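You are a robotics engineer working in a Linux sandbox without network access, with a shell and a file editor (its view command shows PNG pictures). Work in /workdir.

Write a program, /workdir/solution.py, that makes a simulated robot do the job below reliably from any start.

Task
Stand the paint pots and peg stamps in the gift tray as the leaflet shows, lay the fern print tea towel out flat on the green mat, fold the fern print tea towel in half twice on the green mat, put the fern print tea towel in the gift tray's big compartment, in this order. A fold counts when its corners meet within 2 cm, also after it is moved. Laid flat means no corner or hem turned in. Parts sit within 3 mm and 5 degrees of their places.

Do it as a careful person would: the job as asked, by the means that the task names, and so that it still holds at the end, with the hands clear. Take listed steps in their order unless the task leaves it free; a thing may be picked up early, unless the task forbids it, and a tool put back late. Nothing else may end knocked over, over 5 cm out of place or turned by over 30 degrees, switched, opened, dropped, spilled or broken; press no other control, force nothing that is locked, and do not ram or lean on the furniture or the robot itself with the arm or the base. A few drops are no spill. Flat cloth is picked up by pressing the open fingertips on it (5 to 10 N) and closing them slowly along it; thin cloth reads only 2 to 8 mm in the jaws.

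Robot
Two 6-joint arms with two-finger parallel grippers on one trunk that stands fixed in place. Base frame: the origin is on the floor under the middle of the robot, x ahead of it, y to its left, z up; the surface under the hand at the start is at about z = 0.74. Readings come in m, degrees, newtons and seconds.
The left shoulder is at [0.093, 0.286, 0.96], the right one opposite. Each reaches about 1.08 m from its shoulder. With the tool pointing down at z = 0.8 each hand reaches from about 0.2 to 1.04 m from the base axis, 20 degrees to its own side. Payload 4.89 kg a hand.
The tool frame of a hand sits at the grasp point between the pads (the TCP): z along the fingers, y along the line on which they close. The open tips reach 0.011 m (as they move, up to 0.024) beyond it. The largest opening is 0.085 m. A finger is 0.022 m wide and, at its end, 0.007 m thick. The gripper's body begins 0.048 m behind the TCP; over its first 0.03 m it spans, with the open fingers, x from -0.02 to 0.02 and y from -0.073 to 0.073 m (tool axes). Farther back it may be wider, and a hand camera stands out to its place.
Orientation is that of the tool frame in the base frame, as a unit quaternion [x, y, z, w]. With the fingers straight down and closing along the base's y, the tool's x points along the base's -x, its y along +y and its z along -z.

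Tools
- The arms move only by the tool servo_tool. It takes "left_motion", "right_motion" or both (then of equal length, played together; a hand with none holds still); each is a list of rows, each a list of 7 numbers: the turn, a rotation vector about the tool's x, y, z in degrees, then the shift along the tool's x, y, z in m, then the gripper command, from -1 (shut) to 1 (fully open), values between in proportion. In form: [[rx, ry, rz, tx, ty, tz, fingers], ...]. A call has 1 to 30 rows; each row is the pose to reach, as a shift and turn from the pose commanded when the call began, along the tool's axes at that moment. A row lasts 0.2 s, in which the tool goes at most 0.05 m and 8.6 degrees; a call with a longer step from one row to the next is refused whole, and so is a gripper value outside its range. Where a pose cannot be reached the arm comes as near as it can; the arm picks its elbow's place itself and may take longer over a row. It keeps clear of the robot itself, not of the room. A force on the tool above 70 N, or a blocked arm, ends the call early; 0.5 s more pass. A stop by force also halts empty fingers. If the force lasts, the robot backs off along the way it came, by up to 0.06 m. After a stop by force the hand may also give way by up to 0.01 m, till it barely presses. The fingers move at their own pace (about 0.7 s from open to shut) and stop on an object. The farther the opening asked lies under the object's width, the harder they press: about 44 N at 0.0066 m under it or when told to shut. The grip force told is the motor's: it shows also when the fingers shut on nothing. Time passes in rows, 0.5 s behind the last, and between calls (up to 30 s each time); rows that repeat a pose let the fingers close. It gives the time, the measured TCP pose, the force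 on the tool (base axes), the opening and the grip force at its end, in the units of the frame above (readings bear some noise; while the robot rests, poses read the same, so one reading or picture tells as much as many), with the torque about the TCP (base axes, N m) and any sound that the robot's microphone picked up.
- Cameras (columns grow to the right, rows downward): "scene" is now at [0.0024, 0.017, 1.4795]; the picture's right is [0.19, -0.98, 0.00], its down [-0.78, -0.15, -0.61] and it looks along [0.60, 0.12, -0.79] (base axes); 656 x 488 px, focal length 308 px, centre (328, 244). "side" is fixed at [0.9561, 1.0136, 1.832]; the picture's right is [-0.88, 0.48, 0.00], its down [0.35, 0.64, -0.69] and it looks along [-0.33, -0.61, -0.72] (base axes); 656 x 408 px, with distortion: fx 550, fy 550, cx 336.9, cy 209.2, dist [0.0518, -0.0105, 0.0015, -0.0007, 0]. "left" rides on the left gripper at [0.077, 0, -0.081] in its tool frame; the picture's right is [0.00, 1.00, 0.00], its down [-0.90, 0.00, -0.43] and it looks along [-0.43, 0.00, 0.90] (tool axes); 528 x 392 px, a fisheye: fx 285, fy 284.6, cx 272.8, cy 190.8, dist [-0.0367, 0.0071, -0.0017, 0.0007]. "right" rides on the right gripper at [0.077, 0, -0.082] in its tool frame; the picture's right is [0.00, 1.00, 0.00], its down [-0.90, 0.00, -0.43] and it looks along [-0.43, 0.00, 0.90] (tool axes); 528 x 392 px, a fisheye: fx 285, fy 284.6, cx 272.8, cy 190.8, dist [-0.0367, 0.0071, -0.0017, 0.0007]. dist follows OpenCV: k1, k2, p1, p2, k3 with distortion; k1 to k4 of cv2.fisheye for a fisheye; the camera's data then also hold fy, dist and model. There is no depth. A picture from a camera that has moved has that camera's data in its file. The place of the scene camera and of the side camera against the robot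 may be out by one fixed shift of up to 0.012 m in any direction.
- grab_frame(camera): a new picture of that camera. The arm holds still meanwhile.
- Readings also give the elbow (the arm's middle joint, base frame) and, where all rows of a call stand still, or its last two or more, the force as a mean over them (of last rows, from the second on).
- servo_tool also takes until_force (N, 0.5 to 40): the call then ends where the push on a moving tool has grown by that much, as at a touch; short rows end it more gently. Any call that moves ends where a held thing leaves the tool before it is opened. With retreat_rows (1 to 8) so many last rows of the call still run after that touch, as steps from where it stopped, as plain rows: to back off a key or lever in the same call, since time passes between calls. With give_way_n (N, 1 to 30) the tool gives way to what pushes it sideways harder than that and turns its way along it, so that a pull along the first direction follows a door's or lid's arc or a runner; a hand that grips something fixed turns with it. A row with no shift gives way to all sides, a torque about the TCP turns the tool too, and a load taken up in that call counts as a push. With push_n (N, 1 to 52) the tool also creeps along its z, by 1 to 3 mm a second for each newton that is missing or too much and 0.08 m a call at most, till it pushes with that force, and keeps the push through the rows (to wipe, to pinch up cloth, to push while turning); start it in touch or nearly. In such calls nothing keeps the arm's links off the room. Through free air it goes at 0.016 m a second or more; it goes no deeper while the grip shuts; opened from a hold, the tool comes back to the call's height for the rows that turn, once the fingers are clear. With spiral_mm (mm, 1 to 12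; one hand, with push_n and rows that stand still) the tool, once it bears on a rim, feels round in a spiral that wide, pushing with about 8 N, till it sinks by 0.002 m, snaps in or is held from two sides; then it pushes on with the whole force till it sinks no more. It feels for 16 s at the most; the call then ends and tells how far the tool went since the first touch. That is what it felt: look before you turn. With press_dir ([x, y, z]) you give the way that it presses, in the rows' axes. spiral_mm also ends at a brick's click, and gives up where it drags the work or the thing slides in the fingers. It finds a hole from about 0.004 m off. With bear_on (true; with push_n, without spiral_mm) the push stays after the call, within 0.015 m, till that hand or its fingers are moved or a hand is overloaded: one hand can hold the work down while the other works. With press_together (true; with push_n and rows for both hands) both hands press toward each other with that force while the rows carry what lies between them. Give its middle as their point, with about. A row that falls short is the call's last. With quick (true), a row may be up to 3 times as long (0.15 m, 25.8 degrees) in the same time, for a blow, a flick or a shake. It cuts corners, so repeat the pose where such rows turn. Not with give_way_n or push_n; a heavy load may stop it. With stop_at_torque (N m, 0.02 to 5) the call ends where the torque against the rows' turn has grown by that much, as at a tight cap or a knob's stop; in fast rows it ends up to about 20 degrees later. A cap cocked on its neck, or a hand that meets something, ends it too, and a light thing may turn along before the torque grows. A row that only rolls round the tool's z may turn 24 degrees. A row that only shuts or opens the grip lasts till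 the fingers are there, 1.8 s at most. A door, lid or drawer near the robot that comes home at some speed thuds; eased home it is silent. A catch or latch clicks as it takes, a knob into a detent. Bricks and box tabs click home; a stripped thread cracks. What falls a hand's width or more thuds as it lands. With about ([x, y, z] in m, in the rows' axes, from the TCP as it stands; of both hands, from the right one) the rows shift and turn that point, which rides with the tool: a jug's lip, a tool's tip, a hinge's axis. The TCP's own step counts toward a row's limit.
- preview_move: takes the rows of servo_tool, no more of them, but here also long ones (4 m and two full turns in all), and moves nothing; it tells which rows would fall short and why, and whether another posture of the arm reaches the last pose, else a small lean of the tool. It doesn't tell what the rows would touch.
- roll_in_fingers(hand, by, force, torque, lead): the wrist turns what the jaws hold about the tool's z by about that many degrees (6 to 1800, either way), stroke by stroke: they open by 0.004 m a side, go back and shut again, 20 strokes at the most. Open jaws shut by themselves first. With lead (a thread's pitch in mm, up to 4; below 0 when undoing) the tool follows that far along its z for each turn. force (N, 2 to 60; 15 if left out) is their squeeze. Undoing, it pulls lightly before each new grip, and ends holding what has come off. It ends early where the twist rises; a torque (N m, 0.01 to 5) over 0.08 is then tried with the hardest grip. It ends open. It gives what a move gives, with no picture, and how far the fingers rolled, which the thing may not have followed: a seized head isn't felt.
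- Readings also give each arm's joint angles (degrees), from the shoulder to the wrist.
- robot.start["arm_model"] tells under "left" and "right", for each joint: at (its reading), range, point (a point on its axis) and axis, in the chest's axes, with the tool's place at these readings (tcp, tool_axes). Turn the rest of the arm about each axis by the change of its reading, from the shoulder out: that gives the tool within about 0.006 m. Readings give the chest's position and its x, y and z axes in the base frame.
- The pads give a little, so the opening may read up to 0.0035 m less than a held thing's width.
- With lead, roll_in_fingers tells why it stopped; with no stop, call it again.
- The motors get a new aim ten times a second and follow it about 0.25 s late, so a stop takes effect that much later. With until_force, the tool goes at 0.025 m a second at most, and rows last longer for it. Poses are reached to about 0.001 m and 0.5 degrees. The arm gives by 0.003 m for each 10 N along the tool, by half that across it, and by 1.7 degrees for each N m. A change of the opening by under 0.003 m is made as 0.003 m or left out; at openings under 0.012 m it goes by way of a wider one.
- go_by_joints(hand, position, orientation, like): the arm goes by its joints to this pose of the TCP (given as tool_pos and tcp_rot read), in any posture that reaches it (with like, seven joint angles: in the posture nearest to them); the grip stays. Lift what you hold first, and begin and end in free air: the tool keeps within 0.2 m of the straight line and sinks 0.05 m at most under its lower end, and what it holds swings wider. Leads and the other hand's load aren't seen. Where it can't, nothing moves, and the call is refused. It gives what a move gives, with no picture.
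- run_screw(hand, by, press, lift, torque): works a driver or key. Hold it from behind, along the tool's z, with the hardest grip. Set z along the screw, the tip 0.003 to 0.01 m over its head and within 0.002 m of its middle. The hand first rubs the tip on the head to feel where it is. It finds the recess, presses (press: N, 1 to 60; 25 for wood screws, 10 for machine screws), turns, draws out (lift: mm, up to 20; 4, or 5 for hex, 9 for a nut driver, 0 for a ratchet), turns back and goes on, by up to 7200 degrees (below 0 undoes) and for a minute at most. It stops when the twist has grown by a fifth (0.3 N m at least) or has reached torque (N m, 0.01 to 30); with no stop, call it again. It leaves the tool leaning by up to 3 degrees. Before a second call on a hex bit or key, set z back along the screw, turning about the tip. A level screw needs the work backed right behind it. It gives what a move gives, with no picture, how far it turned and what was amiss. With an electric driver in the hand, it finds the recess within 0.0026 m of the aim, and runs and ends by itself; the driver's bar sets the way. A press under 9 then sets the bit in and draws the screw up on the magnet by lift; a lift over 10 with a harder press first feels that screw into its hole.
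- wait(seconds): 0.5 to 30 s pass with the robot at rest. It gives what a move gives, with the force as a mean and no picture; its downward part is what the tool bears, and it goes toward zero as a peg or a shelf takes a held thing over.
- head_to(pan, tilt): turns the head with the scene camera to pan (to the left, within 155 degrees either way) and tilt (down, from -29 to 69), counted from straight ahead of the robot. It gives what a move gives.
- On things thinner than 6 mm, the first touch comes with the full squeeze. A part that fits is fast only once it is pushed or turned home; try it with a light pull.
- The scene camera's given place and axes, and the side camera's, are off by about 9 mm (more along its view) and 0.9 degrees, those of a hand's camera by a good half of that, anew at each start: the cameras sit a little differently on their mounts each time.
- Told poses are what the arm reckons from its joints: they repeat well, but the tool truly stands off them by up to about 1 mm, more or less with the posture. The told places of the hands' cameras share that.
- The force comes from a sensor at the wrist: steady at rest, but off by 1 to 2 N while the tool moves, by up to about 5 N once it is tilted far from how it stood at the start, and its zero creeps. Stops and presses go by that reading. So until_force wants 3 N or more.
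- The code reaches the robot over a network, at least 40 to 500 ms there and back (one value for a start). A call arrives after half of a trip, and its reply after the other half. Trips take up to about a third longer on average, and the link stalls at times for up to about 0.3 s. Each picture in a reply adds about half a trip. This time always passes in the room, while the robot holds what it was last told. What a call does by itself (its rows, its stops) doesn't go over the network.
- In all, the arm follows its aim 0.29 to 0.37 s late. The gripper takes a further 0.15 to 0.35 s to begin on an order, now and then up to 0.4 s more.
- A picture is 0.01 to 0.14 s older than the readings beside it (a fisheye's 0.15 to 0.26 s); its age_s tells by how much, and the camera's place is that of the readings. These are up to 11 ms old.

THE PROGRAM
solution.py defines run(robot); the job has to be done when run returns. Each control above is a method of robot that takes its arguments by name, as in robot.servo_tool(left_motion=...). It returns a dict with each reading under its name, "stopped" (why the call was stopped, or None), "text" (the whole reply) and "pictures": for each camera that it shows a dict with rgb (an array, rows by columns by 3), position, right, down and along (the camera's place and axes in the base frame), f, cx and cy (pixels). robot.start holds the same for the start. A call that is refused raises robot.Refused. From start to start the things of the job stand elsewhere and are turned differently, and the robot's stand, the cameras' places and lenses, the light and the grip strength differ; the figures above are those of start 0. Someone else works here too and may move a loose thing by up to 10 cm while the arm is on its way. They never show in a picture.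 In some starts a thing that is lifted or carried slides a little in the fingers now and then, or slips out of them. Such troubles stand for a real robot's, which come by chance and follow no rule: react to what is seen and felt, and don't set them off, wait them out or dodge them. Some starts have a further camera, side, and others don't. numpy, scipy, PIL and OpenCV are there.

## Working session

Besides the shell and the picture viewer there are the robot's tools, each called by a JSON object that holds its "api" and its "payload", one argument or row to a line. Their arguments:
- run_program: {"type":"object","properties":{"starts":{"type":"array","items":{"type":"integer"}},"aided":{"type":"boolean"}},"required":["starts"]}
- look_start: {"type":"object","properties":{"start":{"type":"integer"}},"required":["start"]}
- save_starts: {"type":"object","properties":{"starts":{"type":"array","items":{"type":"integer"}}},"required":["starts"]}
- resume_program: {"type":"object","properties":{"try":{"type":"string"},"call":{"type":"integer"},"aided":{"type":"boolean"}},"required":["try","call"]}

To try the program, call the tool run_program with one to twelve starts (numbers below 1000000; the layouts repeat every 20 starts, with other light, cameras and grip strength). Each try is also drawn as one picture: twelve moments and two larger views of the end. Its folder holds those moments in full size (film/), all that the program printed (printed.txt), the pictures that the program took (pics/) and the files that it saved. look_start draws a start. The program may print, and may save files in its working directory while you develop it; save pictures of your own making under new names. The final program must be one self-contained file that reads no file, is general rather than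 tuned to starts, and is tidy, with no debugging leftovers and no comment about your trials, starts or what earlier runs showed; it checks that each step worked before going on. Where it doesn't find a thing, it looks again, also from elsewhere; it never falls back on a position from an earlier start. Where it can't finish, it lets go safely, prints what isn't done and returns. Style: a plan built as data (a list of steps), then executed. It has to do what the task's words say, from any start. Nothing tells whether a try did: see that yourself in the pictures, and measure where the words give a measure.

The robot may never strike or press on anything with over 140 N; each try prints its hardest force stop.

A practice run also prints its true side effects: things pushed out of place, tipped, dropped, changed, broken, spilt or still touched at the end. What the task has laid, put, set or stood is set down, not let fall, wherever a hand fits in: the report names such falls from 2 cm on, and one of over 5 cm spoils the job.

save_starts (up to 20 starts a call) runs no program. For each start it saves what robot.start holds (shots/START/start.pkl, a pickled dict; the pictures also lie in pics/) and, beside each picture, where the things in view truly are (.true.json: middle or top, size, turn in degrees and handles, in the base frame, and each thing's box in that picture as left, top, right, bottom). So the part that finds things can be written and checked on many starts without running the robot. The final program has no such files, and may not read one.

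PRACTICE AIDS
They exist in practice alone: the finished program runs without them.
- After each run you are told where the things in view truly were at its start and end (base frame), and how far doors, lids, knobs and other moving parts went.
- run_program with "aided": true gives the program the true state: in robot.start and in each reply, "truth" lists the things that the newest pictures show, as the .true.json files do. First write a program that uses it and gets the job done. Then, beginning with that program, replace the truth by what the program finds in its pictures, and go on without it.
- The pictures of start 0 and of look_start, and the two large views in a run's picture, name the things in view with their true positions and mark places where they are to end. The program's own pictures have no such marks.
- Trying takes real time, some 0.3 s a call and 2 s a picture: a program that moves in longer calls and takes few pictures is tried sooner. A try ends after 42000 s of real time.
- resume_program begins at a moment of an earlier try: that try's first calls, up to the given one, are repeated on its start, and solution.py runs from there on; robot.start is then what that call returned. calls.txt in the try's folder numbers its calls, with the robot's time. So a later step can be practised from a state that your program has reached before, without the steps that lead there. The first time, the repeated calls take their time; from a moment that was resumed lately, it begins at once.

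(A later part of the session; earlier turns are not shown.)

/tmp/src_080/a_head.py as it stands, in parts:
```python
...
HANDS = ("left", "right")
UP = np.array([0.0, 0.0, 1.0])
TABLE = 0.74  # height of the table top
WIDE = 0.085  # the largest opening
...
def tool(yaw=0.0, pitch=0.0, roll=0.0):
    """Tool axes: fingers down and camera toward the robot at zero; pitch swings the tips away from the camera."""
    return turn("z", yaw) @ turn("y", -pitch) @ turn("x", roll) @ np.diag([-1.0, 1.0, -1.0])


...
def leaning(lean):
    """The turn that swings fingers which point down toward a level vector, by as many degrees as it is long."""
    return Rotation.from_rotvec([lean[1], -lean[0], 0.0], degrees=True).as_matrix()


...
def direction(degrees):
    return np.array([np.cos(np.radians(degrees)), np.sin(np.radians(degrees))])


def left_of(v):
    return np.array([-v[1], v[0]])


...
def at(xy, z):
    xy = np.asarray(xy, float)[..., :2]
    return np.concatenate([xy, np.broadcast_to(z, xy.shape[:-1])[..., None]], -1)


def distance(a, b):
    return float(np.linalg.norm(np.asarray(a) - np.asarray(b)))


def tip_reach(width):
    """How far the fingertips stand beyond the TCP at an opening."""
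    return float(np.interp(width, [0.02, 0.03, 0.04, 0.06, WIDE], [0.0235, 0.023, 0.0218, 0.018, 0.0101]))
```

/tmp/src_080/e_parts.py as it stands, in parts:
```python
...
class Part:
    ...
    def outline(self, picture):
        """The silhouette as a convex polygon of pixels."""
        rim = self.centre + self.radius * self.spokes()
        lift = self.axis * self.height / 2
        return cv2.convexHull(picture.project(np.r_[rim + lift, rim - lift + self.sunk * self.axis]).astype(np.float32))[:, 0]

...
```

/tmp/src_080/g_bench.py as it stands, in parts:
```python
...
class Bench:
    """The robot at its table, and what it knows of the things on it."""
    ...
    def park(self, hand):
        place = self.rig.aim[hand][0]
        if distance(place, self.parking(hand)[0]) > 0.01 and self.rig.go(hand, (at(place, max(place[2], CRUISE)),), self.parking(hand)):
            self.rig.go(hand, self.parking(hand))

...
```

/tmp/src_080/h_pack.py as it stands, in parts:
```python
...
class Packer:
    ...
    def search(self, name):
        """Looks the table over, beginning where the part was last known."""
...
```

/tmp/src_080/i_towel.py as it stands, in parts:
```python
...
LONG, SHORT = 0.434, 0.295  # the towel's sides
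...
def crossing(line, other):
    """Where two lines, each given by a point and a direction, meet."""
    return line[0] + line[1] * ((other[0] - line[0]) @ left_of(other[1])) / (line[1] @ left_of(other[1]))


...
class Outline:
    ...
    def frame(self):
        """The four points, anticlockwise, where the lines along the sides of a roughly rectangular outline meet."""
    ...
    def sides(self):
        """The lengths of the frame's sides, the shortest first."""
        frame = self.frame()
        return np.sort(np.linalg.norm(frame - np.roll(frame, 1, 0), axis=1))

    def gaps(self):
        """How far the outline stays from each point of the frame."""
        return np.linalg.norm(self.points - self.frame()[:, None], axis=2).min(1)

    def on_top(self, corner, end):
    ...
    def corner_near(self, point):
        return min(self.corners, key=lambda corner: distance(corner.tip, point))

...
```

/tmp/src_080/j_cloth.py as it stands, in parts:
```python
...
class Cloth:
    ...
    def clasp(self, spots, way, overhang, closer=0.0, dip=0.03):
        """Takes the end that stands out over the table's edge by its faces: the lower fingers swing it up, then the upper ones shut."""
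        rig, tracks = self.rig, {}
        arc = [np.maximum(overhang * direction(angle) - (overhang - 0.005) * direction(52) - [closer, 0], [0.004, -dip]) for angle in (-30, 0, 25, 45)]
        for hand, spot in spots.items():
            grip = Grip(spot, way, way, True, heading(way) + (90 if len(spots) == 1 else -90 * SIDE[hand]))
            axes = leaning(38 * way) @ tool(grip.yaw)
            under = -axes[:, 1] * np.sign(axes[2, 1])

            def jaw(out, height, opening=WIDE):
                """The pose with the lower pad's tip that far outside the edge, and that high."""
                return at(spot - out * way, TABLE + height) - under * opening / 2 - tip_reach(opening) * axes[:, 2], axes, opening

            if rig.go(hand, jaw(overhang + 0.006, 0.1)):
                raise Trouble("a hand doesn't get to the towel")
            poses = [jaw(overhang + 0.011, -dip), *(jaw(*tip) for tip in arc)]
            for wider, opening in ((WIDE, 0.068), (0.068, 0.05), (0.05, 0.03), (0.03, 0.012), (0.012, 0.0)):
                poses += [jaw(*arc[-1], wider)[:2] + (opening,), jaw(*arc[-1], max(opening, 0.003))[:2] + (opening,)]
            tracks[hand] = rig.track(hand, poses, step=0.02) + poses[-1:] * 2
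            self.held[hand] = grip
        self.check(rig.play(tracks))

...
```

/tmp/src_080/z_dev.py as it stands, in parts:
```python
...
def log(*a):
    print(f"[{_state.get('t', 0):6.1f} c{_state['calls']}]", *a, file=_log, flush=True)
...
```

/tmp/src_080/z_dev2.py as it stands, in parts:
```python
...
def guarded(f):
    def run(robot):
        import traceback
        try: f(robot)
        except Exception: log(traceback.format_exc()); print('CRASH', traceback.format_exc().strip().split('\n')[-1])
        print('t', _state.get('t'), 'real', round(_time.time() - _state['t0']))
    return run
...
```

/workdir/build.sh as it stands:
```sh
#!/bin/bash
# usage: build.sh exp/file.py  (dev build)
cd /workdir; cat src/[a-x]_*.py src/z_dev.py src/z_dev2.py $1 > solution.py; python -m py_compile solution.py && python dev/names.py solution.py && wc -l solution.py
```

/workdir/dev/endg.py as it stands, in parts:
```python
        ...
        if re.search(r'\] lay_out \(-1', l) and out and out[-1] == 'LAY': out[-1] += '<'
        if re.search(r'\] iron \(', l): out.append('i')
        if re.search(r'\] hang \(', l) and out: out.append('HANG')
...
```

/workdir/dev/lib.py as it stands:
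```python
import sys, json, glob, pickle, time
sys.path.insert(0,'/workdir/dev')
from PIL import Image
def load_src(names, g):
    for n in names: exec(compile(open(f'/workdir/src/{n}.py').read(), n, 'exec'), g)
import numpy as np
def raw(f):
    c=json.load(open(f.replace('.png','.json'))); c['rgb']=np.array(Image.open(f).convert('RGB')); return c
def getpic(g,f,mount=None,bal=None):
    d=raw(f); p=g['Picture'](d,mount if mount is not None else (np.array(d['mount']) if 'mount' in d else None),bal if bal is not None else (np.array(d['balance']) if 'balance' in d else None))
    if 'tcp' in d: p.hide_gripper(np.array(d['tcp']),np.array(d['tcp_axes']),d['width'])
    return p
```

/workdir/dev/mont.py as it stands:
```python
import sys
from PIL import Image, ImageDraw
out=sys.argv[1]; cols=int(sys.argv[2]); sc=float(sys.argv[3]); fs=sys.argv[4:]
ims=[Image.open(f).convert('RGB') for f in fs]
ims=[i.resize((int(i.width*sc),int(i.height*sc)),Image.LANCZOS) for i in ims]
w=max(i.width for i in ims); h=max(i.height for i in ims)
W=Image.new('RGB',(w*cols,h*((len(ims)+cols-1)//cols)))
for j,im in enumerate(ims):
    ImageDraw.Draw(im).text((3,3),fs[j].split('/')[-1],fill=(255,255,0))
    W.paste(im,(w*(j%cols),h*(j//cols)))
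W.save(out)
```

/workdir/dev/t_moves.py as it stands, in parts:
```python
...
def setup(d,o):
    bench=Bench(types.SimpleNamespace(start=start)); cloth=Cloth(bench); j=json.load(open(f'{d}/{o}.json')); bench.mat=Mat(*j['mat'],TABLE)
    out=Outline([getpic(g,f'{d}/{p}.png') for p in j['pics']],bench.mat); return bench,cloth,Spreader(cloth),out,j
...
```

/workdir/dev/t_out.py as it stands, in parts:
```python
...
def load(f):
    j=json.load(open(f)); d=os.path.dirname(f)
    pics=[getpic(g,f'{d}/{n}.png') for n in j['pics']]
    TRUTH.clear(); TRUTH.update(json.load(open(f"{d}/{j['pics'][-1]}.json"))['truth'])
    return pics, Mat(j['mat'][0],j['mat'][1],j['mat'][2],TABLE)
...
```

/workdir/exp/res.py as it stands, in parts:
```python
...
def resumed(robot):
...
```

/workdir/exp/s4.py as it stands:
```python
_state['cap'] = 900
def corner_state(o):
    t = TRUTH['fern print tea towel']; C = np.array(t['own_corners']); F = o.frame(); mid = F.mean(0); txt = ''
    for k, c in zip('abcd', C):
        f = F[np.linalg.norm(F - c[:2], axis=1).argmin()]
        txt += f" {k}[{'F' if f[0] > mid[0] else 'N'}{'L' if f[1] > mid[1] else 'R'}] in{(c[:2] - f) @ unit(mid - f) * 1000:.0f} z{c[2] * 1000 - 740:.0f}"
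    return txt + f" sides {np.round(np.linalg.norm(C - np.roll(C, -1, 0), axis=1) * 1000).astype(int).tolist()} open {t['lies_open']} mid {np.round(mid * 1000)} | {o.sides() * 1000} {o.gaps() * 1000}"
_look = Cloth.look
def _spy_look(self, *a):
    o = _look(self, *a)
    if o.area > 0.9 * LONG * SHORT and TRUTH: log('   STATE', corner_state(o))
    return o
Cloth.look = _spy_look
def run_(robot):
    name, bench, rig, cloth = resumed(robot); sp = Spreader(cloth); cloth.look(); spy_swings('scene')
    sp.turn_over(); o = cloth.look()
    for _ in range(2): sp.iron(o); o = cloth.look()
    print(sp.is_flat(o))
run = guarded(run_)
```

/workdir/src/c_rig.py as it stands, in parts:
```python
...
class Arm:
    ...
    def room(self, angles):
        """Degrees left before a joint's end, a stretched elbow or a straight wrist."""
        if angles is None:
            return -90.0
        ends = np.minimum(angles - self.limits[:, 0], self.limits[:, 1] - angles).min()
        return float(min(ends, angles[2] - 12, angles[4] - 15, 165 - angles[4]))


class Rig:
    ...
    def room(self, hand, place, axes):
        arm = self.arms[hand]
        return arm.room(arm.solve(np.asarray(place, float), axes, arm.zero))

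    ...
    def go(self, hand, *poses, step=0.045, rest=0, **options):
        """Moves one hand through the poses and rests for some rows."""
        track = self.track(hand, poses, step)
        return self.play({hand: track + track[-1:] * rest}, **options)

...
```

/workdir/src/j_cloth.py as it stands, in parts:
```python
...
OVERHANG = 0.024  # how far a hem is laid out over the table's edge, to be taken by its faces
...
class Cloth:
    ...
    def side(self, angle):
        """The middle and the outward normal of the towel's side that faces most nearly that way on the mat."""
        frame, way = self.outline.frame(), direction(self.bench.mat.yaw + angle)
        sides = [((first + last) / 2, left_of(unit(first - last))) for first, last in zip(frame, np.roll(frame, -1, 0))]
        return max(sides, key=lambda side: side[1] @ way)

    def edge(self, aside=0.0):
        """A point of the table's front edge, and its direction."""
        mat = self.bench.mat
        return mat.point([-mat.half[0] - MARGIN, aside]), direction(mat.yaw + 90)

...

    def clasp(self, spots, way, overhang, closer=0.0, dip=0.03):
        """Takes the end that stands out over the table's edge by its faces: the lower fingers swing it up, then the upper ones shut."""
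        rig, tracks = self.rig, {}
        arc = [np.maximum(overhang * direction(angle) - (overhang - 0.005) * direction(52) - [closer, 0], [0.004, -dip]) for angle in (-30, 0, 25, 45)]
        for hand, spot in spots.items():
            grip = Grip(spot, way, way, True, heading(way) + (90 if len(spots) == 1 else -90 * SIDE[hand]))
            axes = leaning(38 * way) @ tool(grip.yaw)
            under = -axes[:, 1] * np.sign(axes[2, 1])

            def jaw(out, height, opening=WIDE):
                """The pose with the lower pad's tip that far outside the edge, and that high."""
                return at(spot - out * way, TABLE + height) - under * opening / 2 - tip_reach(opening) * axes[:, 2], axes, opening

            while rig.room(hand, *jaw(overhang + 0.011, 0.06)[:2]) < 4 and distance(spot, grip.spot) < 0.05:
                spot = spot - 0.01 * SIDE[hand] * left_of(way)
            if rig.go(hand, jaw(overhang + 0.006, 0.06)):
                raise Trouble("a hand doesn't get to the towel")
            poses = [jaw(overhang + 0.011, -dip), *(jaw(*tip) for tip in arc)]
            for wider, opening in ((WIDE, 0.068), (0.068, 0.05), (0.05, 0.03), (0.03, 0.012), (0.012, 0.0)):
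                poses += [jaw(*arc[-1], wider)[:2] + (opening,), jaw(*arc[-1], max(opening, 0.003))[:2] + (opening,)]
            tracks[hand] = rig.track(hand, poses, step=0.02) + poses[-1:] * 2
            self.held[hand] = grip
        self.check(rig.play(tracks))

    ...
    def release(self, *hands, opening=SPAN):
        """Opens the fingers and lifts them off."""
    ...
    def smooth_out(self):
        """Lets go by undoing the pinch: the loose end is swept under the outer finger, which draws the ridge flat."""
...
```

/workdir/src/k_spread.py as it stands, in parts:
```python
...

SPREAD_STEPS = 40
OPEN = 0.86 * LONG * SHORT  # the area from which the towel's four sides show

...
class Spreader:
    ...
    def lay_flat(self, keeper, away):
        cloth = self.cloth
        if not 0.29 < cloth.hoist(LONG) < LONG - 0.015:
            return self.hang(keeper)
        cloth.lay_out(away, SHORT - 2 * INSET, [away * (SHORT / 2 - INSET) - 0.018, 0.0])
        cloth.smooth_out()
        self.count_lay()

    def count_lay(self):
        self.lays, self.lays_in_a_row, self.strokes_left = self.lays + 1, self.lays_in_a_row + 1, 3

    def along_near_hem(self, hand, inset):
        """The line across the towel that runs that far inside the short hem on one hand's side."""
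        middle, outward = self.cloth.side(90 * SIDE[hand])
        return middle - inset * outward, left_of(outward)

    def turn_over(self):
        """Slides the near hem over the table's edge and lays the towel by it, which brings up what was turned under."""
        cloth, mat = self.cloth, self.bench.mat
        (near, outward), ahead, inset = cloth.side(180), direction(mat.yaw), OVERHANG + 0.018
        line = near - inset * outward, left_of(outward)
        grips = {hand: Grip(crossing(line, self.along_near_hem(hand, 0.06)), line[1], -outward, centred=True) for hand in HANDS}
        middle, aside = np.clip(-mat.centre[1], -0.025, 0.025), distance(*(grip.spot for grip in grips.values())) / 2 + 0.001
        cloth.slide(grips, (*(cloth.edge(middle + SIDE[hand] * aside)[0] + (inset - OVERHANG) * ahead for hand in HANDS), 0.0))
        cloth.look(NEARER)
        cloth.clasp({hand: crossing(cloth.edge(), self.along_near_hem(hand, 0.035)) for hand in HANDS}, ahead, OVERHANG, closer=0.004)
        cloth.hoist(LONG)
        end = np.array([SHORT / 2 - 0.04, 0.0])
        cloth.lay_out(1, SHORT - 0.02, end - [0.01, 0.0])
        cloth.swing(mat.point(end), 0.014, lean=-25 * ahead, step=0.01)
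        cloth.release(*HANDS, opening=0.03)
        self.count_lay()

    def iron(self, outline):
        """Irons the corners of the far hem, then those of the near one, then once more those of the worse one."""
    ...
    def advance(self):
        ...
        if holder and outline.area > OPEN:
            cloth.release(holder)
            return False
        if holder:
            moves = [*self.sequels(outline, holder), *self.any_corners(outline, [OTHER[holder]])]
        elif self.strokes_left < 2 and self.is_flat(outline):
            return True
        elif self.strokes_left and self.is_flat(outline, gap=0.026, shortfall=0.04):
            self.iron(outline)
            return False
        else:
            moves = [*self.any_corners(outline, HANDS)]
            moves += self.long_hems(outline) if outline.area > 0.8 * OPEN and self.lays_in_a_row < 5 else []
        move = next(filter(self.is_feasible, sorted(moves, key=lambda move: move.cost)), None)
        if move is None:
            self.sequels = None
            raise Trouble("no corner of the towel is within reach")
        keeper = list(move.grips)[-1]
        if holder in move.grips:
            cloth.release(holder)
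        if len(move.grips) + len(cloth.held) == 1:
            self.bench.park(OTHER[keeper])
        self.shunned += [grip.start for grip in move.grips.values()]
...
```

```bash
cd /workdir; d=runs/$(ls runs | tail -1); grep -v "pic \|shift\|] o[0-9]" $d/log.txt | cut -c1-230; cd $d; python ../../dev/mont.py ../../dev/m.png 3 0.9 o*.png
```

```text
[ 436.8 c0] resumed 073_start93:233 436.8 {}
[ 443.7 c6]    STATE  a[NL] in2 z1 b[NR] in6 z7 c[FR] in16 z1 d[FL] in43 z1 sides [435, 289, 367, 270] open 0.97 mid [598. -38.] | [288.9 297.4 419.9 443. ] [ 5.9  4.8 22.4  2.4]
[ 461.7 c17] s01 release tip [362.6 155.9  69.8] [40.3, 40.3] a(324,214,-10) b(322,-222,-3) c(620,-214,1) d(597,179,1)
[ 473.4 c25]    STATE  a[NL] in-3 z-10 b[NR] in-3 z-3 c[FR] in1 z1 d[FL] in39 z1 sides [436, 298, 394, 275] open 0.98 mid [474.  -4.] | [284.3 285.6 430.6 439. ] [ 2.   3.2 21.7  3.7]
[ 483.4 c28]    CHECK a hand didn't get there with the towel {'left': (0.0851, [337.0, 181.0, 751.0]), 'right': (0.0851, [338.0, -188.0, 761.0])} fell short
[ 483.4 c28] Traceback (most recent call last):
  File "solution.py", line 2346, in run
    try: f(robot)
         ~^^^^^^^
  File "solution.py", line 2432, in run_
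    sp.turn_over(); o = cloth.look()
    ~~~~~~~~~~~~^^
  File "solution.py", line 1951, in turn_over
    cloth.clasp({hand: crossing(cloth.edge(), self.along_near_hem(hand, 0.035)) for hand in HANDS}, ahead, OVERHANG, closer=0.004)
    ~~~~~~~~~~~^^^^^^^^^^^^^^^^^^^^^^^^^^^^^^^^^^^^^^^^^^^^^^^^^^^^^^^^^^^^^^^^^^^^^^^^^^^^^^^^^^^^^^^^^^^^^^^^^^^^^^^^^^^^^^^^^^^
  File "solution.py", line 1665, in clasp
    self.check(rig.play(tracks))
    ~~~~~~~~~~^^^^^^^^^^^^^^^^^^
  File "solution.py", line 2340, in _spy_check
    try: _check(self, stopped)
         ~~~~~~^^^^^^^^^^^^^^^
  File "solution.py", line 1672, in check
    raise Trouble("a hand didn't get there with the towel")
<run_path>.Trouble: a hand didn't get there with the towel
```

```bash
cd /workdir && cat > exp/s5.py <<'EOF'
def run_(robot):
    name, bench, rig, cloth = resumed(robot); way = np.array([1.0, 0.0]); bench.park('right')
    def pose(ex, y, lean, yaw, h):
        axes = leaning(lean * way) @ tool(yaw); under = -axes[:, 1] * np.sign(axes[2, 1])
        return at([ex - 0.035, y], TABLE + h) - under * WIDE / 2 - tip_reach(WIDE) * axes[:, 2], axes
    for yaw in (-90, 90):
        rig.go('left', pose(0.42, 0.1, 30, yaw, 0.1) + (WIDE,), rest=1); origin, frame = rig.aim['left']
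        for lean in (38, 30):
            for ex in (0.345, 0.395):
                ys = np.arange(0.06, 0.27, 0.02)
                rows = [np.r_[Rotation.from_matrix(frame.T @ a).as_rotvec(degrees=True), frame.T @ (p - origin), 1].tolist() for p, a in (pose(ex, y, lean, yaw, -0.03) for y in ys)]
                log(yaw, lean, ex, rig.robot.preview_move(left_motion=rows)['text'][:330])
run = guarded(run_)
EOF
cat exp/head.py exp/r16.py exp/s5.py > exp/res.py; ./build.sh exp/res.py; tail -3 runs/082_start93/calls.txt
```

```text
ATTR? outline min 554
2429 solution.py
259 478.0 s servo_tool
260 481.6 s servo_tool
261 483.4 s servo_tool
```

{"api": "resume_program", "payload": {
  "try": "073_start93",
  "call": 233
}}

```text
start 93: the program ran to its end; ended at 448 s after 10 calls; force stops 0; side effects: none; picture: runs/083_start93/film.png
truly, at the start (base frame, m): gift tray middle [0.581, 0.391, 0.754], turned -178.0 degrees; teal fabric paint pot middle [0.615, -0.35, 0.771], turned -90.0 degrees; yellow fabric paint pot middle [0.467, -0.427, 0.771], turned -171.0 degrees; pink fabric paint pot middle [0.409, -0.327, 0.758], turned 93.0 degrees; blue fabric paint pot middle [0.634, -0.424, 0.771], turned -102.0 degrees; green peg stamp middle [0.553, -0.43, 0.771], turned 90.0 degrees; red peg stamp middle [0.68, -0.35, 0.771], turned 130.0 degrees; black peg stamp middle [0.553, -0.35, 0.771], turned 170.0 degrees; fern print tea towel middle [0.616, -0.076, 0.76], its own corners [[0.723, -0.03, 0.748], [0.658, -0.119, 0.741], [0.546, -0.162, 0.741], [0.553, 0.059, 0.741]], 24% lying open; green mat top [0.575, -0.03, 0.74], turned -90.0 degrees; gift tray's big compartment top [0.579, 0.451, 0.745], turned -178.0 degrees; small parts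 board middle [0.585, -0.39, 0.744], turned -90.0 degrees; gift set leaflet middle [0.901, -0.066, 0.873], turned -95.0 degrees
truly, at the end (base frame, m): gift tray middle [0.581, 0.391, 0.754], turned -178.0 degrees; teal fabric paint pot middle [0.615, -0.35, 0.771], turned -90.0 degrees; yellow fabric paint pot middle [0.467, -0.427, 0.771], turned -171.0 degrees; pink fabric paint pot middle [0.409, -0.327, 0.758], turned 93.0 degrees; blue fabric paint pot middle [0.634, -0.424, 0.771], turned -102.0 degrees; green peg stamp middle [0.553, -0.43, 0.771], turned 90.0 degrees; red peg stamp middle [0.68, -0.35, 0.771], turned 130.0 degrees; black peg stamp middle [0.553, -0.35, 0.771], turned 170.0 degrees; fern print tea towel middle [0.599, -0.04, 0.742], its own corners [[0.458, 0.181, 0.741], [0.448, -0.254, 0.747], [0.736, -0.227, 0.741], [0.725, 0.14, 0.741]], 97% lying open; green mat top [0.575, -0.03, 0.74], turned -90.0 degrees; gift tray's big compartment top [0.579, 0.451, 0.745], turned -178.0 degrees; small parts board middle [0.585, -0.39, 0.744], turned -90.0 degrees
t 447.3 real 11
```

```bash
cd /workdir; d=runs/$(ls runs | tail -1); cut -c1-380 $d/log.txt
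```

```text
[ 436.8 c0] resumed 073_start93:233 436.8 {}
[ 440.5 c2] -90 38 0.345 left hand would fall short: row 7, 8, 9, 10, 11 (row 7: the arm would meet the robot's body; short by 0.004 m and 0.0 degrees; another posture of the arm reaches the last pose)
[ 440.5 c3] -90 38 0.395 left hand would fall short: row 9, 10, 11 (row 9: the arm would meet the robot's body; short by 0.004 m and 0.0 degrees; no clear posture reaches the last pose from here; it does with the tool turned by [0.0, 15.0, 0.0] degrees about the base axes)
[ 440.5 c4] -90 30 0.345 left hand would fall short: row 9, 10, 11 (row 9: the arm would meet the robot's body; short by 0.011 m and 0.0 degrees; another posture of the arm reaches the last pose)
[ 440.5 c5] -90 30 0.395 left hand would fall short: row 11 (row 11: the arm would meet the robot's body; short by 0.005 m and 0.0 degrees; no clear posture reaches the last pose from here; it does with the tool turned by [0.0, 15.0, 0.0] degrees about the base axes)
[ 447.3 c7] 90 38 0.345 left hand would fall short: row 7, 8, 9, 10, 11 (row 7: the arm would meet the robot's body; short by 0.004 m and 0.0 degrees; another posture of the arm reaches the last pose)
[ 447.3 c8] 90 38 0.395 left hand would fall short: row 9, 10, 11 (row 9: the arm would meet the robot's body; short by 0.004 m and 0.0 degrees; no clear posture reaches the last pose from here; it does with the tool turned by [0.0, -15.0, 0.0] degrees about the base axes)
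[ 447.3 c9] 90 30 0.345 left hand would fall short: row 9, 10, 11 (row 9: the arm would meet the robot's body; short by 0.011 m and 0.0 degrees; another posture of the arm reaches the last pose)
[ 447.3 c10] 90 30 0.395 left hand would fall short: row 11 (row 11: the arm would meet the robot's body; short by 0.004 m and 0.0 degrees; no clear posture reaches the last pose from here; it does with the tool turned by [-9.0, -11.0, -5.0] degrees about the base axes)
```

```bash
cd /workdir && python - <<'EOF'
p='src/j_cloth.py'; s=open(p).read()
s=s.replace("closer=0.0, dip=0.03):","closer=0.0, dip=0.03, lean=38):").replace("(overhang - 0.005) * direction(52) - [closer, 0], [0.004, -dip]) for angle in (-30, 0, 25, 45)]","(overhang - 0.005) * direction(90 - lean) - [closer, 0], [0.004, -dip])\n               for angle in (-30, 0, 25, 45)]").replace("leaning(38 * way)","leaning(lean * way)")
s=s.replace("*jaw(overhang + 0.011, 0.06)[:2]) < 4","*jaw(overhang + 0.011, 0.1)[:2]) < 7").replace("jaw(overhang + 0.006, 0.06)","jaw(overhang + 0.006, 0.1)")
open(p,'w').write(s)
p='src/k_spread.py'; s=open(p).read()
s=s.replace('''        cloth.clasp({hand: crossing(cloth.edge(), self.along_near_hem(hand, 0.035)) for hand in HANDS}, ahead, OVERHANG, closer=0.004)
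''','''        spots = {hand: crossing(cloth.edge(), self.along_near_hem(hand, 0.035)) for hand in HANDS}
        cloth.clasp(spots, ahead, OVERHANG, closer=0.005, lean=30)
''').replace("along_near_hem","inside_short_hem")
open(p,'w').write(s)
EOF
cat exp/head.py exp/r16.py exp/s4.py > exp/res.py; ./build.sh exp/res.py
```

```text
ATTR? outline min 554
2437 solution.py
```

{"api": "resume_program", "payload": {
  "try": "073_start93",
  "call": 233,
  "aided": true
}}

```text
start 93: the program ran to its end; ended at 594 s after 94 calls; force stops 0; side effects: none; picture: runs/084_start93/film.png
truly, at the start (base frame, m): gift tray middle [0.581, 0.391, 0.754], turned -178.0 degrees; teal fabric paint pot middle [0.615, -0.35, 0.771], turned -90.0 degrees; yellow fabric paint pot middle [0.467, -0.427, 0.771], turned -171.0 degrees; pink fabric paint pot middle [0.409, -0.327, 0.758], turned 93.0 degrees; blue fabric paint pot middle [0.634, -0.424, 0.771], turned -102.0 degrees; green peg stamp middle [0.553, -0.43, 0.771], turned 90.0 degrees; red peg stamp middle [0.68, -0.35, 0.771], turned 130.0 degrees; black peg stamp middle [0.553, -0.35, 0.771], turned 170.0 degrees; fern print tea towel middle [0.616, -0.076, 0.76], its own corners [[0.723, -0.03, 0.748], [0.658, -0.119, 0.741], [0.546, -0.162, 0.741], [0.553, 0.059, 0.741]], 24% lying open; green mat top [0.575, -0.03, 0.74], turned -90.0 degrees; gift tray's big compartment top [0.579, 0.451, 0.745], turned -178.0 degrees; small parts board middle [0.585, -0.39, 0.744], turned -90.0 degrees; gift set leaflet middle [0.901, -0.066, 0.873], turned -95.0 degrees
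truly, at the end (base frame, m): gift tray middle [0.581, 0.391, 0.754], turned -178.0 degrees; teal fabric paint pot middle [0.615, -0.35, 0.771], turned -90.0 degrees; yellow fabric paint pot middle [0.467, -0.427, 0.771], turned -171.0 degrees; pink fabric paint pot middle [0.409, -0.327, 0.758], turned 93.0 degrees; blue fabric paint pot middle [0.634, -0.424, 0.771], turned -102.0 degrees; green peg stamp middle [0.553, -0.43, 0.771], turned 90.0 degrees; red peg stamp middle [0.68, -0.35, 0.771], turned 130.0 degrees; black peg stamp middle [0.553, -0.35, 0.771], turned 170.0 degrees; fern print tea towel middle [0.56, -0.029, 0.741], its own corners [[0.711, 0.186, 0.746], [0.708, -0.246, 0.741], [0.411, -0.242, 0.751], [0.417, 0.18, 0.76]], 100% lying open; green mat top [0.575, -0.03, 0.74], turned -90.0 degrees; gift tray's big compartment top [0.579, 0.451, 0.745], turned -178.0 degrees; small parts board middle [0.585, -0.39, 0.744], turned -90.0 degrees; gift set leaflet middle [0.901, -0.066, 0.873], turned -95.0 degrees
False
t 594.1 real 305
```

```bash
cd /workdir; d=runs/$(ls runs | tail -1); grep -v "pic \|shift\|] o[0-9]\|File\|\^^" $d/log.txt | cut -c1-200; cd $d; python ../../dev/mont.py ../../dev/m.png 3 0.9 o*.png
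```

```text
[ 436.8 c0] resumed 073_start93:233 436.8 {}
[ 443.8 c6]    STATE  a[NL] in2 z1 b[NR] in7 z7 c[FR] in16 z1 d[FL] in43 z1 sides [435, 289, 367, 270] open 0.97 mid [597. -38.] | [289.  297.3 420.  443.2] [ 6.   4.8 22.4  2.4]
[ 461.8 c17] s01 release tip [361.5 156.1  69.1] [40.3, 40.3] a(325,214,-10) b(322,-222,-2) c(620,-214,1) d(597,179,1)
[ 473.4 c25]    STATE  a[NL] in-4 z-10 b[NR] in-2 z-2 c[FR] in1 z1 d[FL] in39 z1 sides [436, 298, 394, 274] open 0.98 mid [474.  -4.] | [285.6 285.7 430.8 439. ] [ 1.3  3.2 21.6  3.2]
[ 496.7 c30] s02 swing tip [458.7 159.7 166.1] [1.8, 2.1] a(455,188,190) b(465,-223,194) c(629,-213,1) d(584,173,1)
[ 500.5 c32] s03 swing tip [574.2 147.4 443.8] [1.8, 2.1] a(571,176,467) b(582,-235,468) c(563,-235,171) d(549,154,185)
[ 503.0 c33]    stop: stopped in row 8 (left hand): touch  ([0.5748, 0.1596, 1.2071], [-0.1, -3.1, 0.3], 0.0018) ([0.5751, -0.218, 1.207], [0.1, 1.4, -0.6], 0.0021)
[ 504.0 c35] stretch 0.354 -> 0.374 of 0.434 [0.0018, 0.0021] ['a [27, -7, -24]', 'b [27, -8, -25]']
[ 504.0 c35] lay_out (1, 0.275, [97.5  0. ])
[ 508.0 c37] s05 swing tip [289.5 157.6 305.1] [1.8, 2.1] a(286,186,329) b(297,-244,330) c(285,-233,32) d(273,157,46)
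[ 510.1 c39] s06 swing tip [309.5 157.6 210.1] [1.8, 2.1] a(302,185,234) b(316,-244,234) c(297,-233,-62) d(288,155,-49)
[ 512.4 c41] s07 swing tip [426.5 157.5 215. ] [1.8, 2.1] a(423,186,239) b(429,-246,240) c(313,-233,-33) d(322,159,-23)
[ 517.0 c43] s08 swing tip [671.4 157.5  21.8] [1.8, 2.1] a(674,186,45) b(675,-245,46) c(405,-240,13) d(424,157,18)
[ 518.9 c45] s09 swing tip [681.5 157.3  13.9] [1.8, 2.1] a(693,186,35) b(695,-245,34) c(411,-241,13) d(431,156,18)
[ 522.5 c48] s10 release tip [710.8 157.4  77.2] [29.7, 30.1] a(708,187,5) b(708,-247,1) c(411,-241,13) d(431,156,18)
[ 535.8 c56]    STATE  a[FL] in2 z5 b[FR] in1 z1 c[NR] in4 z13 d[NL] in39 z18 sides [434, 297, 398, 279] open 0.98 mid [558. -29.] | [295.8 298.7 433.2 439.1] [ 3.   2.1  2.  20.7]
[ 553.7 c67] s11 release tip [711.1 179.8  57.4] [80.8, 80.5] a(732,184,6) b(728,-249,1) c(431,-237,14) d(455,157,18)
[ 565.2 c75]    STATE  a[FL] in2 z6 b[FR] in2 z1 c[NR] in4 z14 d[NL] in39 z18 sides [433, 298, 395, 279] open 0.98 mid [580. -29.] | [296.6 297.3 430.5 440.5] [ 2.5  3.   3.3 20.6]
[ 582.9 c86] s12 release tip [432.8 173.1  58.2] [80.5, 80.1] a(711,186,6) b(708,-246,1) c(411,-242,11) d(417,180,20)
[ 594.1 c94]    STATE  a[FL] in2 z6 b[FR] in3 z1 c[NR] in4 z11 d[NL] in11 z20 sides [432, 297, 422, 294] open 1.0 mid [560. -29.] | [296.3 297.1 436.5 438.4] [ 2.5  2.5  2.8 10.4]
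```

```bash
cd /workdir && python - <<'EOF'
p='src/i_towel.py'; s=open(p).read()
s=s.replace('''    def gaps(self):
        """How far the outline stays from each point of the frame."""
        return np.linalg.norm(self.points - self.frame()[:, None], axis=2).min(1)
''','''    def gap(self, point):
        return np.linalg.norm(self.points - point, axis=1).min()

    def gaps(self):
        """How far the outline stays from each point of the frame."""
        return np.array([self.gap(point) for point in self.frame()])
''')
open(p,'w').write(s)
EOF
sed -n 1,14p dev/t_hem.py | cut -c1-240; grep -n "def " dev/lib.py
```

```text
import re
from t_moves import *
for d in ['runs/068_start61','runs/068_start69','runs/068_start75']:
    L=open(d+'/log.txt').read().split('\n'); want=False
    for l in L:
        if 'lay_out (1, 0.265' in l: want=True
        m=re.search(r'\] (o\d\d) area',l)
        if m and want:
            want=False; b,c,s,o,j=setup(d,m.group(1)); holder='left' if 'right' in j['pics'][0] else 'right'
            T=np.array(json.load(open(f"{d}/{j['pics'][0]}.json"))['truth']['fern print tea towel']['own_corners']); k=(SIDE[holder]*T[:,1]).argmax()
            hold(b,c,holder,[0.1,b.mat.local(T[k])[1]-SIDE[holder]*0.03],.022); t=time.time()
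            report(d[-7:]+' '+m.group(1)+' '+holder,s,[*s.hem_ends(o,holder),*s.any_corners(o,[OTHER[holder]])])
4:def load_src(names, g):
7:def raw(f):
9:def getpic(g,f,mount=None,bal=None):
```

```bash
cd /workdir && python - <<'EOF'
p='src/k_spread.py'; s=open(p).read()
s=s.replace('''    def turn_over(self):
''','''    def needs_turning_over(self, outline):
        """Whether something is turned under that a pinch would only press in, and the near hem is fit to lay the towel by."""
        (near, outward), sides = self.cloth.side(180), outline.sides()
        spots = [crossing((near, left_of(outward)), self.inside_short_hem(hand, 0.04)) for hand in HANDS]
        fit = (outline.area > OPEN and distance(*spots) > LONG - 0.13 and outward[0] < -0.95
               and sides[:2].mean() > SHORT - 0.015 and max(map(outline.gap, [near, *spots])) < 0.008)
        return fit and self.lays_in_a_row < LAYS and (self.lays_in_a_row > 0 or sides[3] < LONG - 0.01)

    def turn_over(self):
''').replace("self.inside_short_hem(hand, 0.035)","self.inside_short_hem(hand, 0.04)")
s=s.replace("self.lays_in_a_row < 5 else","self.lays_in_a_row < LAYS else").replace("SPREAD_STEPS = 40\n","SPREAD_STEPS = 60\nLAYS = 4  # how often the open towel is laid before it is taken by one corner again\n")
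s=s.replace('''            self.iron(outline)
            return False
        else:
''','''            self.iron(outline)
            return False
        elif self.needs_turning_over(outline):
            self.turn_over()
            return False
        else:
''')
s=s.replace('''        cloth.release(*HANDS, opening=0.03)
        self.count_lay()
''','''        cloth.release(*HANDS, opening=0.03)
        self.strokes_left = 3
''').replace('''        (near, outward), ahead, inset = cloth.side(180), direction(mat.yaw), OVERHANG + 0.018
''','''        self.count_lay()
        (near, outward), ahead, inset = cloth.side(180), direction(mat.yaw), OVERHANG + 0.018
''').replace('''        cloth.smooth_out()
        self.count_lay()
''','''        cloth.smooth_out()
        self.count_lay()
        self.strokes_left = 3
''').replace("self.lays, self.lays_in_a_row, self.strokes_left = self.lays + 1, self.lays_in_a_row + 1, 3","self.lays, self.lays_in_a_row, self.strokes_left = self.lays + 1, self.lays_in_a_row + 1, 0")
open(p,'w').write(s)
EOF
grep -n "def setup" -A10 dev/t_moves.py | cut -c1-200
cat > dev/t_turn.py <<'EOF'
import re, sys
from t_moves import *
for d in sorted(glob.glob('runs/07[34]_*')):
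    out = []; prev = ''
    for l in open(d + '/log.txt'):
        if 'START' in l: break
        if re.search(r'\] lay_(flat|by_hem) \(', l): prev = 'L' if 'flat' in l else 'H'
        if re.search(r'\] iron \(', l): prev = 'i'
        m = re.search(r'\] (o\d\d) area ([\d.]+)', l)
        if m and float(m.group(2)) > 0.8 and prev != 'i':
            b, c, s, o, j = setup(d, m.group(1)); c.outline = o; s.lays_in_a_row = int(prev == 'L')
            near, outward = c.side(180); spots = [crossing((near, left_of(outward)), s.inside_short_hem(h, 0.04)) for h in HANDS]
            F = o.frame(); far = sorted(F, key=lambda p: -p[0])[:2]
            out.append(f"{prev}{m.group(1)} {m.group(2)} {'TURN' if s.needs_turning_over(o) else '-'} {np.round(o.sides() * 1000).astype(int).tolist()} far{distance(*far) * 1000:.0f}/{distance(*[o.corner_near(f).tip for f in far]) * 1000:.0f} g{[round(o.gap(p) * 1000) for p in [near, *spots]]}".replace(', ', ' '))
            prev = 'i'
    print(d[5:].replace('_start', '/'), ' | '.join(out))
EOF
PYTHONPATH=dev python dev/t_turn.py
```

```text
6:def setup(d,o):
7-    bench=Bench(types.SimpleNamespace(start=start)); cloth=Cloth(bench); j=json.load(open(f'{d}/{o}.json')); bench.mat=Mat(*j['mat'],TABLE)
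8-    out=Outline([getpic(g,f'{d}/{p}.png') for p in j['pics']],bench.mat); return bench,cloth,Spreader(cloth),out,j
9-def hold(bench,cloth,hand,local,h):
10-    cloth.held[hand]=Grip([0,0],[1,0],[0,1]); bench.rig.aim[hand]=(at(bench.mat.point(local),TABLE+h+0.0235),tool())
11-def report(tag,s,moves):
12-    ok=[m for m in sorted(moves,key=lambda m:m.cost) if s.is_feasible(m)][:2]
13-    print(tag,[(round(m.cost,1),getattr(m.then,'__name__','partial'),{h[0]:(gr.spot*1000,round(gr.yaw),gr.centred) for h,gr in m.grips.items()}) for m in ok[:1]], [round(m.cost,1) for m in ok[1:]])
14-if __name__=='__main__':
15-  for st in (0,1,13,6,8):
16-    d=f'runs/032_start{st}'Traceback (most recent call last):
  File "/workdir/dev/t_turn.py", line 2, in <module>
    from t_moves import *
  File "/workdir/dev/t_moves.py", line 3, in <module>
    g={}; load_src(['a_head','b_camera','c_rig','d_mat','e_parts','f_tray','g_bench','h_pack','i_towel','j_cloth','k_spread','l_fold','m_plan'],g); globals().update(g)
          ~~~~~~~~^^^^^^^^^^^^^^^^^^^^^^^^^^^^^^^^^^^^^^^^^^^^^^^^^^^^^^^^^^^^^^^^^^^^^^^^^^^^^^^^^^^^^^^^^^^^^^^^^^^^^^^^^^^^^^^^^^^^^^^^^^^^^^^^
  File "/workdir/dev/lib.py", line 5, in load_src
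    for n in names: exec(compile(open(f'/workdir/src/{n}.py').read(), n, 'exec'), g)
                    ~~~~^^^^^^^^^^^^^^^^^^^^^^^^^^^^^^^^^^^^^^^^^^^^^^^^^^^^^^^^^^^^
  File "a_head", line 9, in <module>
ModuleNotFoundError: No module named 'cv2'
```

```bash
cd /workdir && python dev/t_turn.py
```

```text
073/81 Ho07 0.96 - [287 296 414 431] far431/433 g[1 1 1] | Lo08 0.98 TURN [284 302 425 431] far431/437 g[1 1 1]
073/83 Ho04 0.85 - [241 302 389 424] far424/434 g[2 9 3] | Lo06 1.00 TURN [293 299 432 436] far432/439 g[2 3 2]
073/84 Ho05 0.98 - [286 299 419 439] far439/440 g[1 1 1] | Lo06 1.00 TURN [293 296 434 439] far434/433 g[1 1 1]
073/87 Ho04 0.89 - [256 283 410 435] far435/440 g[11 8 9] | Lo05 0.98 TURN [284 294 431 436] far431/438 g[3 2 3]
073/89 Ho07 0.96 - [288 291 432 455] far432/438 g[1 2 8] | Lo08 0.99 TURN [292 296 423 442] far423/400 g[1 1 1]
073/90 Ho07 0.83 - [264 290 377 397] far397/407 g[1 0 2] | Lo09 0.83 - [243 302 384 405] far384/397 g[5 6 2] | Lo10 0.92 TURN [289 291 381 440] far381/372 g[2 3 6] | Ho16 0.84 - [257 271 398 425] far425/409 g[10 13 11]
073/93 Ho07 0.89 TURN [283 294 387 399] far399/408 g[1 1 0] | Lo08 0.94 TURN [283 293 401 445] far401/389 g[1 2 1] | Lo12 0.99 TURN [290 297 430 438] far438/405 g[1 1 4] | Lo18 0.88 - [219 302 433 434] far433/433 g[1 3 2]
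073/95 Ho07 0.94 - [280 294 407 436] far436/438 g[2 2 1] | Lo08 0.99 TURN [290 296 433 434] far434/435 g[2 4 4]
073/96 Ho04 0.90 - [270 285 401 439] far439/440 g[5 17 6] | Lo05 0.99 TURN [290 293 430 440] far430/424 g[1 2 1]
073/98 Ho05 0.83 - [222 309 399 413] far413/427 g[5 3 2] | Lo06 0.90 - [245 305 419 438] far419/398 g[1 2 3] | Lo07 0.99 TURN [289 299 431 436] far431/420 g[1 1 2]
074/81 Ho18 0.95 - [279 297 413 438] far438/440 g[1 2 1]
074/83 Ho08 0.94 - [279 298 403 438] far438/439 g[2 4 2] | Lo09 1.00 TURN [291 294 437 438] far438/430 g[1 1 1]
074/84 Ho05 0.83 - [238 292 392 430] far430/434 g[0 13 1] | Lo06 0.99 TURN [287 300 429 435] far429/414 g[1 2 1]
074/87 Ho07 0.90 - [270 291 395 437] far437/437 g[5 5 13] | Lo08 1.00 TURN [298 298 432 432] far432/434 g[1 1 1]
074/89 Ho08 0.87 - [215 305 431 437] far437/438 g[2 2 4] | Lo09 0.99 TURN [292 297 425 439] far425/419 g[2 3 2]
074/90 Ho04 0.89 - [239 306 411 428] far428/438 g[3 1 5] | Lo05 0.97 TURN [288 289 431 435] far431/432 g[1 2 1]
074/93 Ho10 0.88 - [280 282 385 434] far434/399 g[4 5 3] | Lo11 0.93 TURN [287 294 387 439] far387/370 g[4 7 8] | Lo12 0.97 TURN [287 294 428 429] far429/398 g[2 1 1] | Lo16 0.86 - [252 261 433 436] far436/433 g[1 1 1] | Lo17 0.81 - [229 253 424 438] far424/424 g[1 2 2] | Lo18 0.82 - [242 249 428 429] far428/409 g[2 5 3]
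074/95 Ho08 0.96 - [291 294 403 441] far441/435 g[1 2 1] | Lo09 0.99 TURN [292 293 435 435] far435/434 g[2 2 2]
074/96 Ho07 0.93 - [277 290 403 437] far437/437 g[4 5 5] | Lo08 0.98 TURN [281 297 433 435] far435/426 g[1 1 3] | Lo12 1.00 TURN [293 295 436 437] far437/436 g[2 2 3]
074/98 Ho05 0.95 - [278 296 419 434] far434/432 g[2 4 1] | Lo06 0.99 TURN [288 295 437 437] far437/439 g[1 1 1]
```

```bash
cd /workdir && sed -i 's/sides\[:2\].mean() > SHORT - 0.015/sides[:2].mean() > SHORT - 0.027/' src/k_spread.py && cat > dev/folds.py <<'EOF'
import sys, re, json, glob, numpy as np
for d in sys.argv[1:]:
    L = [l for l in open(d + '/log.txt') if '] FOLD' in l]
    if not L: continue
    mat = json.load(open(sorted(glob.glob(d + '/o*.json'))[0]))['mat']; out = []
    for l in L:
        C = np.array(re.findall(r'[abcd]\((-?\d+),(-?\d+),(-?\d+)\)', l), float); D = np.linalg.norm(C[:, None] - C, axis=2)
        if D.max() > 300:
            txt = ''
            for name, pair in (('near', np.argsort(C[:, 0])[:2]), ('far', np.argsort(C[:, 0])[2:])):
                lo, hi = sorted(pair, key=lambda k: C[k, 2]); txt += f"{name}{(C[hi] - C[lo]).astype(int).tolist()}={D[lo, hi]:.0f} ".replace(', ', ',')
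            out.append(txt)
        else: out.append(f"{D.max():.0f}{np.ptp(C, axis=0).astype(int).tolist()}".replace(', ', ','))
    print(d[5:].replace('_start', '/'), f"{mat[0][0]:.2f}", ' '.join(out))
EOF
python dev/folds.py runs/073_* runs/074_*; grep "swing\|release" runs/074_start83/log.txt | sed -n 1,14p | cut -c14-160
```

```text
073/81 0.77 near[-2,9,2]=9 far[-3,10,1]=10  15[11,13,7] 94[71,53,30]
073/83 0.78 near[0,9,8]=12 far[1,6,1]=6  14[3,13,8] 13[7,10,7]
073/84 0.58 near[1,7,9]=11 far[2,4,6]=7  14[12,9,9] 177[166,76,37]
073/87 0.67 near[4,0,17]=17 far[1,7,3]=8  12[5,7,10] 199[102,170,59]
073/89 0.73 near[1,3,9]=10 far[0,4,9]=10  10[8,8,9] 58[46,26,24]
073/95 0.58 near[3,2,24]=24 far[4,5,1]=6  13[7,9,12] 20[15,11,10]
073/98 0.67 near[-1,14,5]=15 far[1,9,2]=9  24[12,19,13] 210[196,94,30]
074/83 0.78 near[-1,2,10]=10 far[3,-24,0]=24  24[10,24,9] 24[10,23,13] 27[27,8,7]
074/84 0.58 near[3,8,2]=9 far[3,3,7]=8  10[6,7,8] 13[9,7,9] 12[10,8,7]
074/87 0.67 near[2,5,19]=20 far[2,5,4]=7  12[2,7,11] 16[5,6,15] 14[10,5,10]
074/89 0.73 near[8,-1,16]=18 far[4,3,3]=6  11[3,5,10] 14[5,6,13] 11[6,6,9]
074/90 0.62 near[3,2,18]=18 far[6,4,2]=7  11[5,7,10] 13[7,7,10] 51[20,49,15]
074/95 0.58 near[4,3,18]=19 far[3,5,8]=10  7[3,5,5] 15[8,6,13] 92[63,66,9]
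074/96 0.68 near[-1,0,20]=20 far[0,3,3]=4  15[5,6,14] 18[7,6,17] 14[5,7,13]
074/98 0.67 near[5,5,4]=8 far[4,4,3]=6  9[4,8,5] 10[5,7,7] 11[9,8,4]
 s07 swing tip [761.2 166.4  25.4] [2.7, 2.7] a(875,179,3) b(881,-254,1) c(653,-254,5) d(647,182,1)
 s09 swing tip [761.9 168.6 152.6] [2.7, 2.7] a(770,179,33) b(767,-254,32) c(761,-253,32) d(758,183,32)
 s10 swing tip [505.4 176.  152.5] [2.7, 2.7] a(524,187,34) b(511,-246,32) c(506,-245,32) d(512,190,32)
 s11 swing tip [505.4 175.9  25.1] [2.7, 2.7] a(514,186,-94) b(504,-247,-95) c(499,-246,-95) d(502,190,-95)
 s12 swing tip [712.8 176.   17.9] [2.7, 2.7] a(604,189,2) b(605,-249,4) c(599,-245,9) d(597,188,3)
 s13 swing tip [737.7 176.2 157.4] [2.7, 2.7] a(750,187,39) b(743,-245,37) c(738,-246,38) d(735,190,37)
 s14 swing tip [967.8 198.3 157.4] [2.7, 2.7] a(981,197,44) b(546,198,36) c(548,202,39) d(984,208,42)
 s15 swing tip [967.8 196.3 132.5] [2.7, 2.7] a(982,189,19) b(546,198,11) c(548,203,14) d(984,200,17)
 s16 swing tip [967.7 101.5  98.6] [2.7, 2.7] a(981,144,4) b(547,152,1) c(551,167,5) d(985,156,1)
 s17 swing tip [967.6  43.4  36.2] [2.7, 2.7] a(982,130,1) b(548,148,5) c(552,156,9) d(986,147,2)
 s18 swing tip [967.7  25.2  18.2] [2.7, 2.7] a(984,120,1) b(549,138,4) c(551,142,10) d(986,138,2)
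 s19 swing tip [943.7  21.2  13. ] [2.7, 2.7] a(964,110,1) b(530,136,-4) c(529,138,6) d(962,133,1)
 s20 release tip [901.4  -8.4  60.4] [25.6, 25.6] a(967,104,1) b(531,135,-4) c(530,137,6) d(964,128,1)
 s21 swing tip [403.9 127.8  11.5] [2.3, 2.3] a(819,109,1) b(401,134,16) c(397,138,26) d(815,133,1)
```

```bash
cd /workdir && cat > dev/t_slant.py <<'EOF'
from t_moves import *
bench = Bench(types.SimpleNamespace(start=start)); rig = bench.rig
for tips, lean in (((.968, .198, .157), 12.5), ((.968, .1, .099), 12.5), ((.968, .043, .036), 12.5), ((.968, .025, .018), 12.5), ((.944, .021, .013), 25), ((.968, .025, .018), 0), ((.968, .075, .018), 12.5), ((.944, .071, .013), 25),((.918, -0.02, .018), 12.5), ((.894, -0.02, .013), 25),((.868, -0.05, .018), 12.5), ((.844, -0.055, .013), 25)):
    out = []
    for slant in range(0, 49, 6):
        axes = leaning([slant, 0]) @ leaning([0, lean]) @ tool(0)
        out.append(round(rig.room('left', np.array(tips) + TABLE * UP - tip_reach(0) * axes[:, 2], axes)))
    print(tips, lean, out)
EOF
python dev/t_slant.py; cd runs/074_start83; grep -n "o13 area\|o14 area\|o15 area" log.txt | cut -c1-60; python ../../dev/mont.py ../../dev/m.png 3 1.0 o13.png $(python -c "
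import json;print(' '.join(p+'.png' for p in json.load(open('o13.json'))['pics'][:1]))") o14.png
```

```text
(0.968, 0.198, 0.157) 12.5 [-90, -90, 4, 21, 32, 39, 45, 50, 53]
(0.968, 0.1, 0.099) 12.5 [-90, -90, -90, 4, 19, 28, 35, 40, 43]
(0.968, 0.043, 0.036) 12.5 [-90, -90, -90, -90, 5, 17, 25, 30, 33]
(0.968, 0.025, 0.018) 12.5 [-90, -90, -90, -90, -7, 12, 20, 25, 28]
(0.944, 0.021, 0.013) 25 [-90, -90, -90, -90, -90, -1, 11, 18, 21]
(0.968, 0.025, 0.018) 0 [-90, -90, -90, 3, 18, 26, 32, 36, 38]
(0.968, 0.075, 0.018) 12.5 [-90, -90, -90, -2, 16, 25, 31, 35, 37]
(0.944, 0.071, 0.013) 25 [-90, -90, -90, -90, 9, 19, 25, 29, 32]
(0.918, -0.02, 0.018) 12.5 [-90, -90, -90, -5, 14, 23, 29, 33, 35]
(0.894, -0.02, 0.013) 25 [-90, -90, -90, -90, 1, 14, 22, 26, 29]
(0.868, -0.05, 0.018) 12.5 [-90, -90, 1, 17, 26, 33, 38, 41, 41]
(0.844, -0.055, 0.013) 25 [-90, -90, -90, 1, 15, 24, 29, 31, 28]
160:[ 536.4 c290] o13 area 0.51 [1.0, 1.2, 1.2, 1.7] [162. 4
179:[ 594.9 c320] o14 area 0.27 [0.6, 1.8, 2.1, 2.6] [161. 2
188:[ 630.0 c339] o15 area 0.26 [1.1, 1.4, 1.9, 3.3] [226. 1
```

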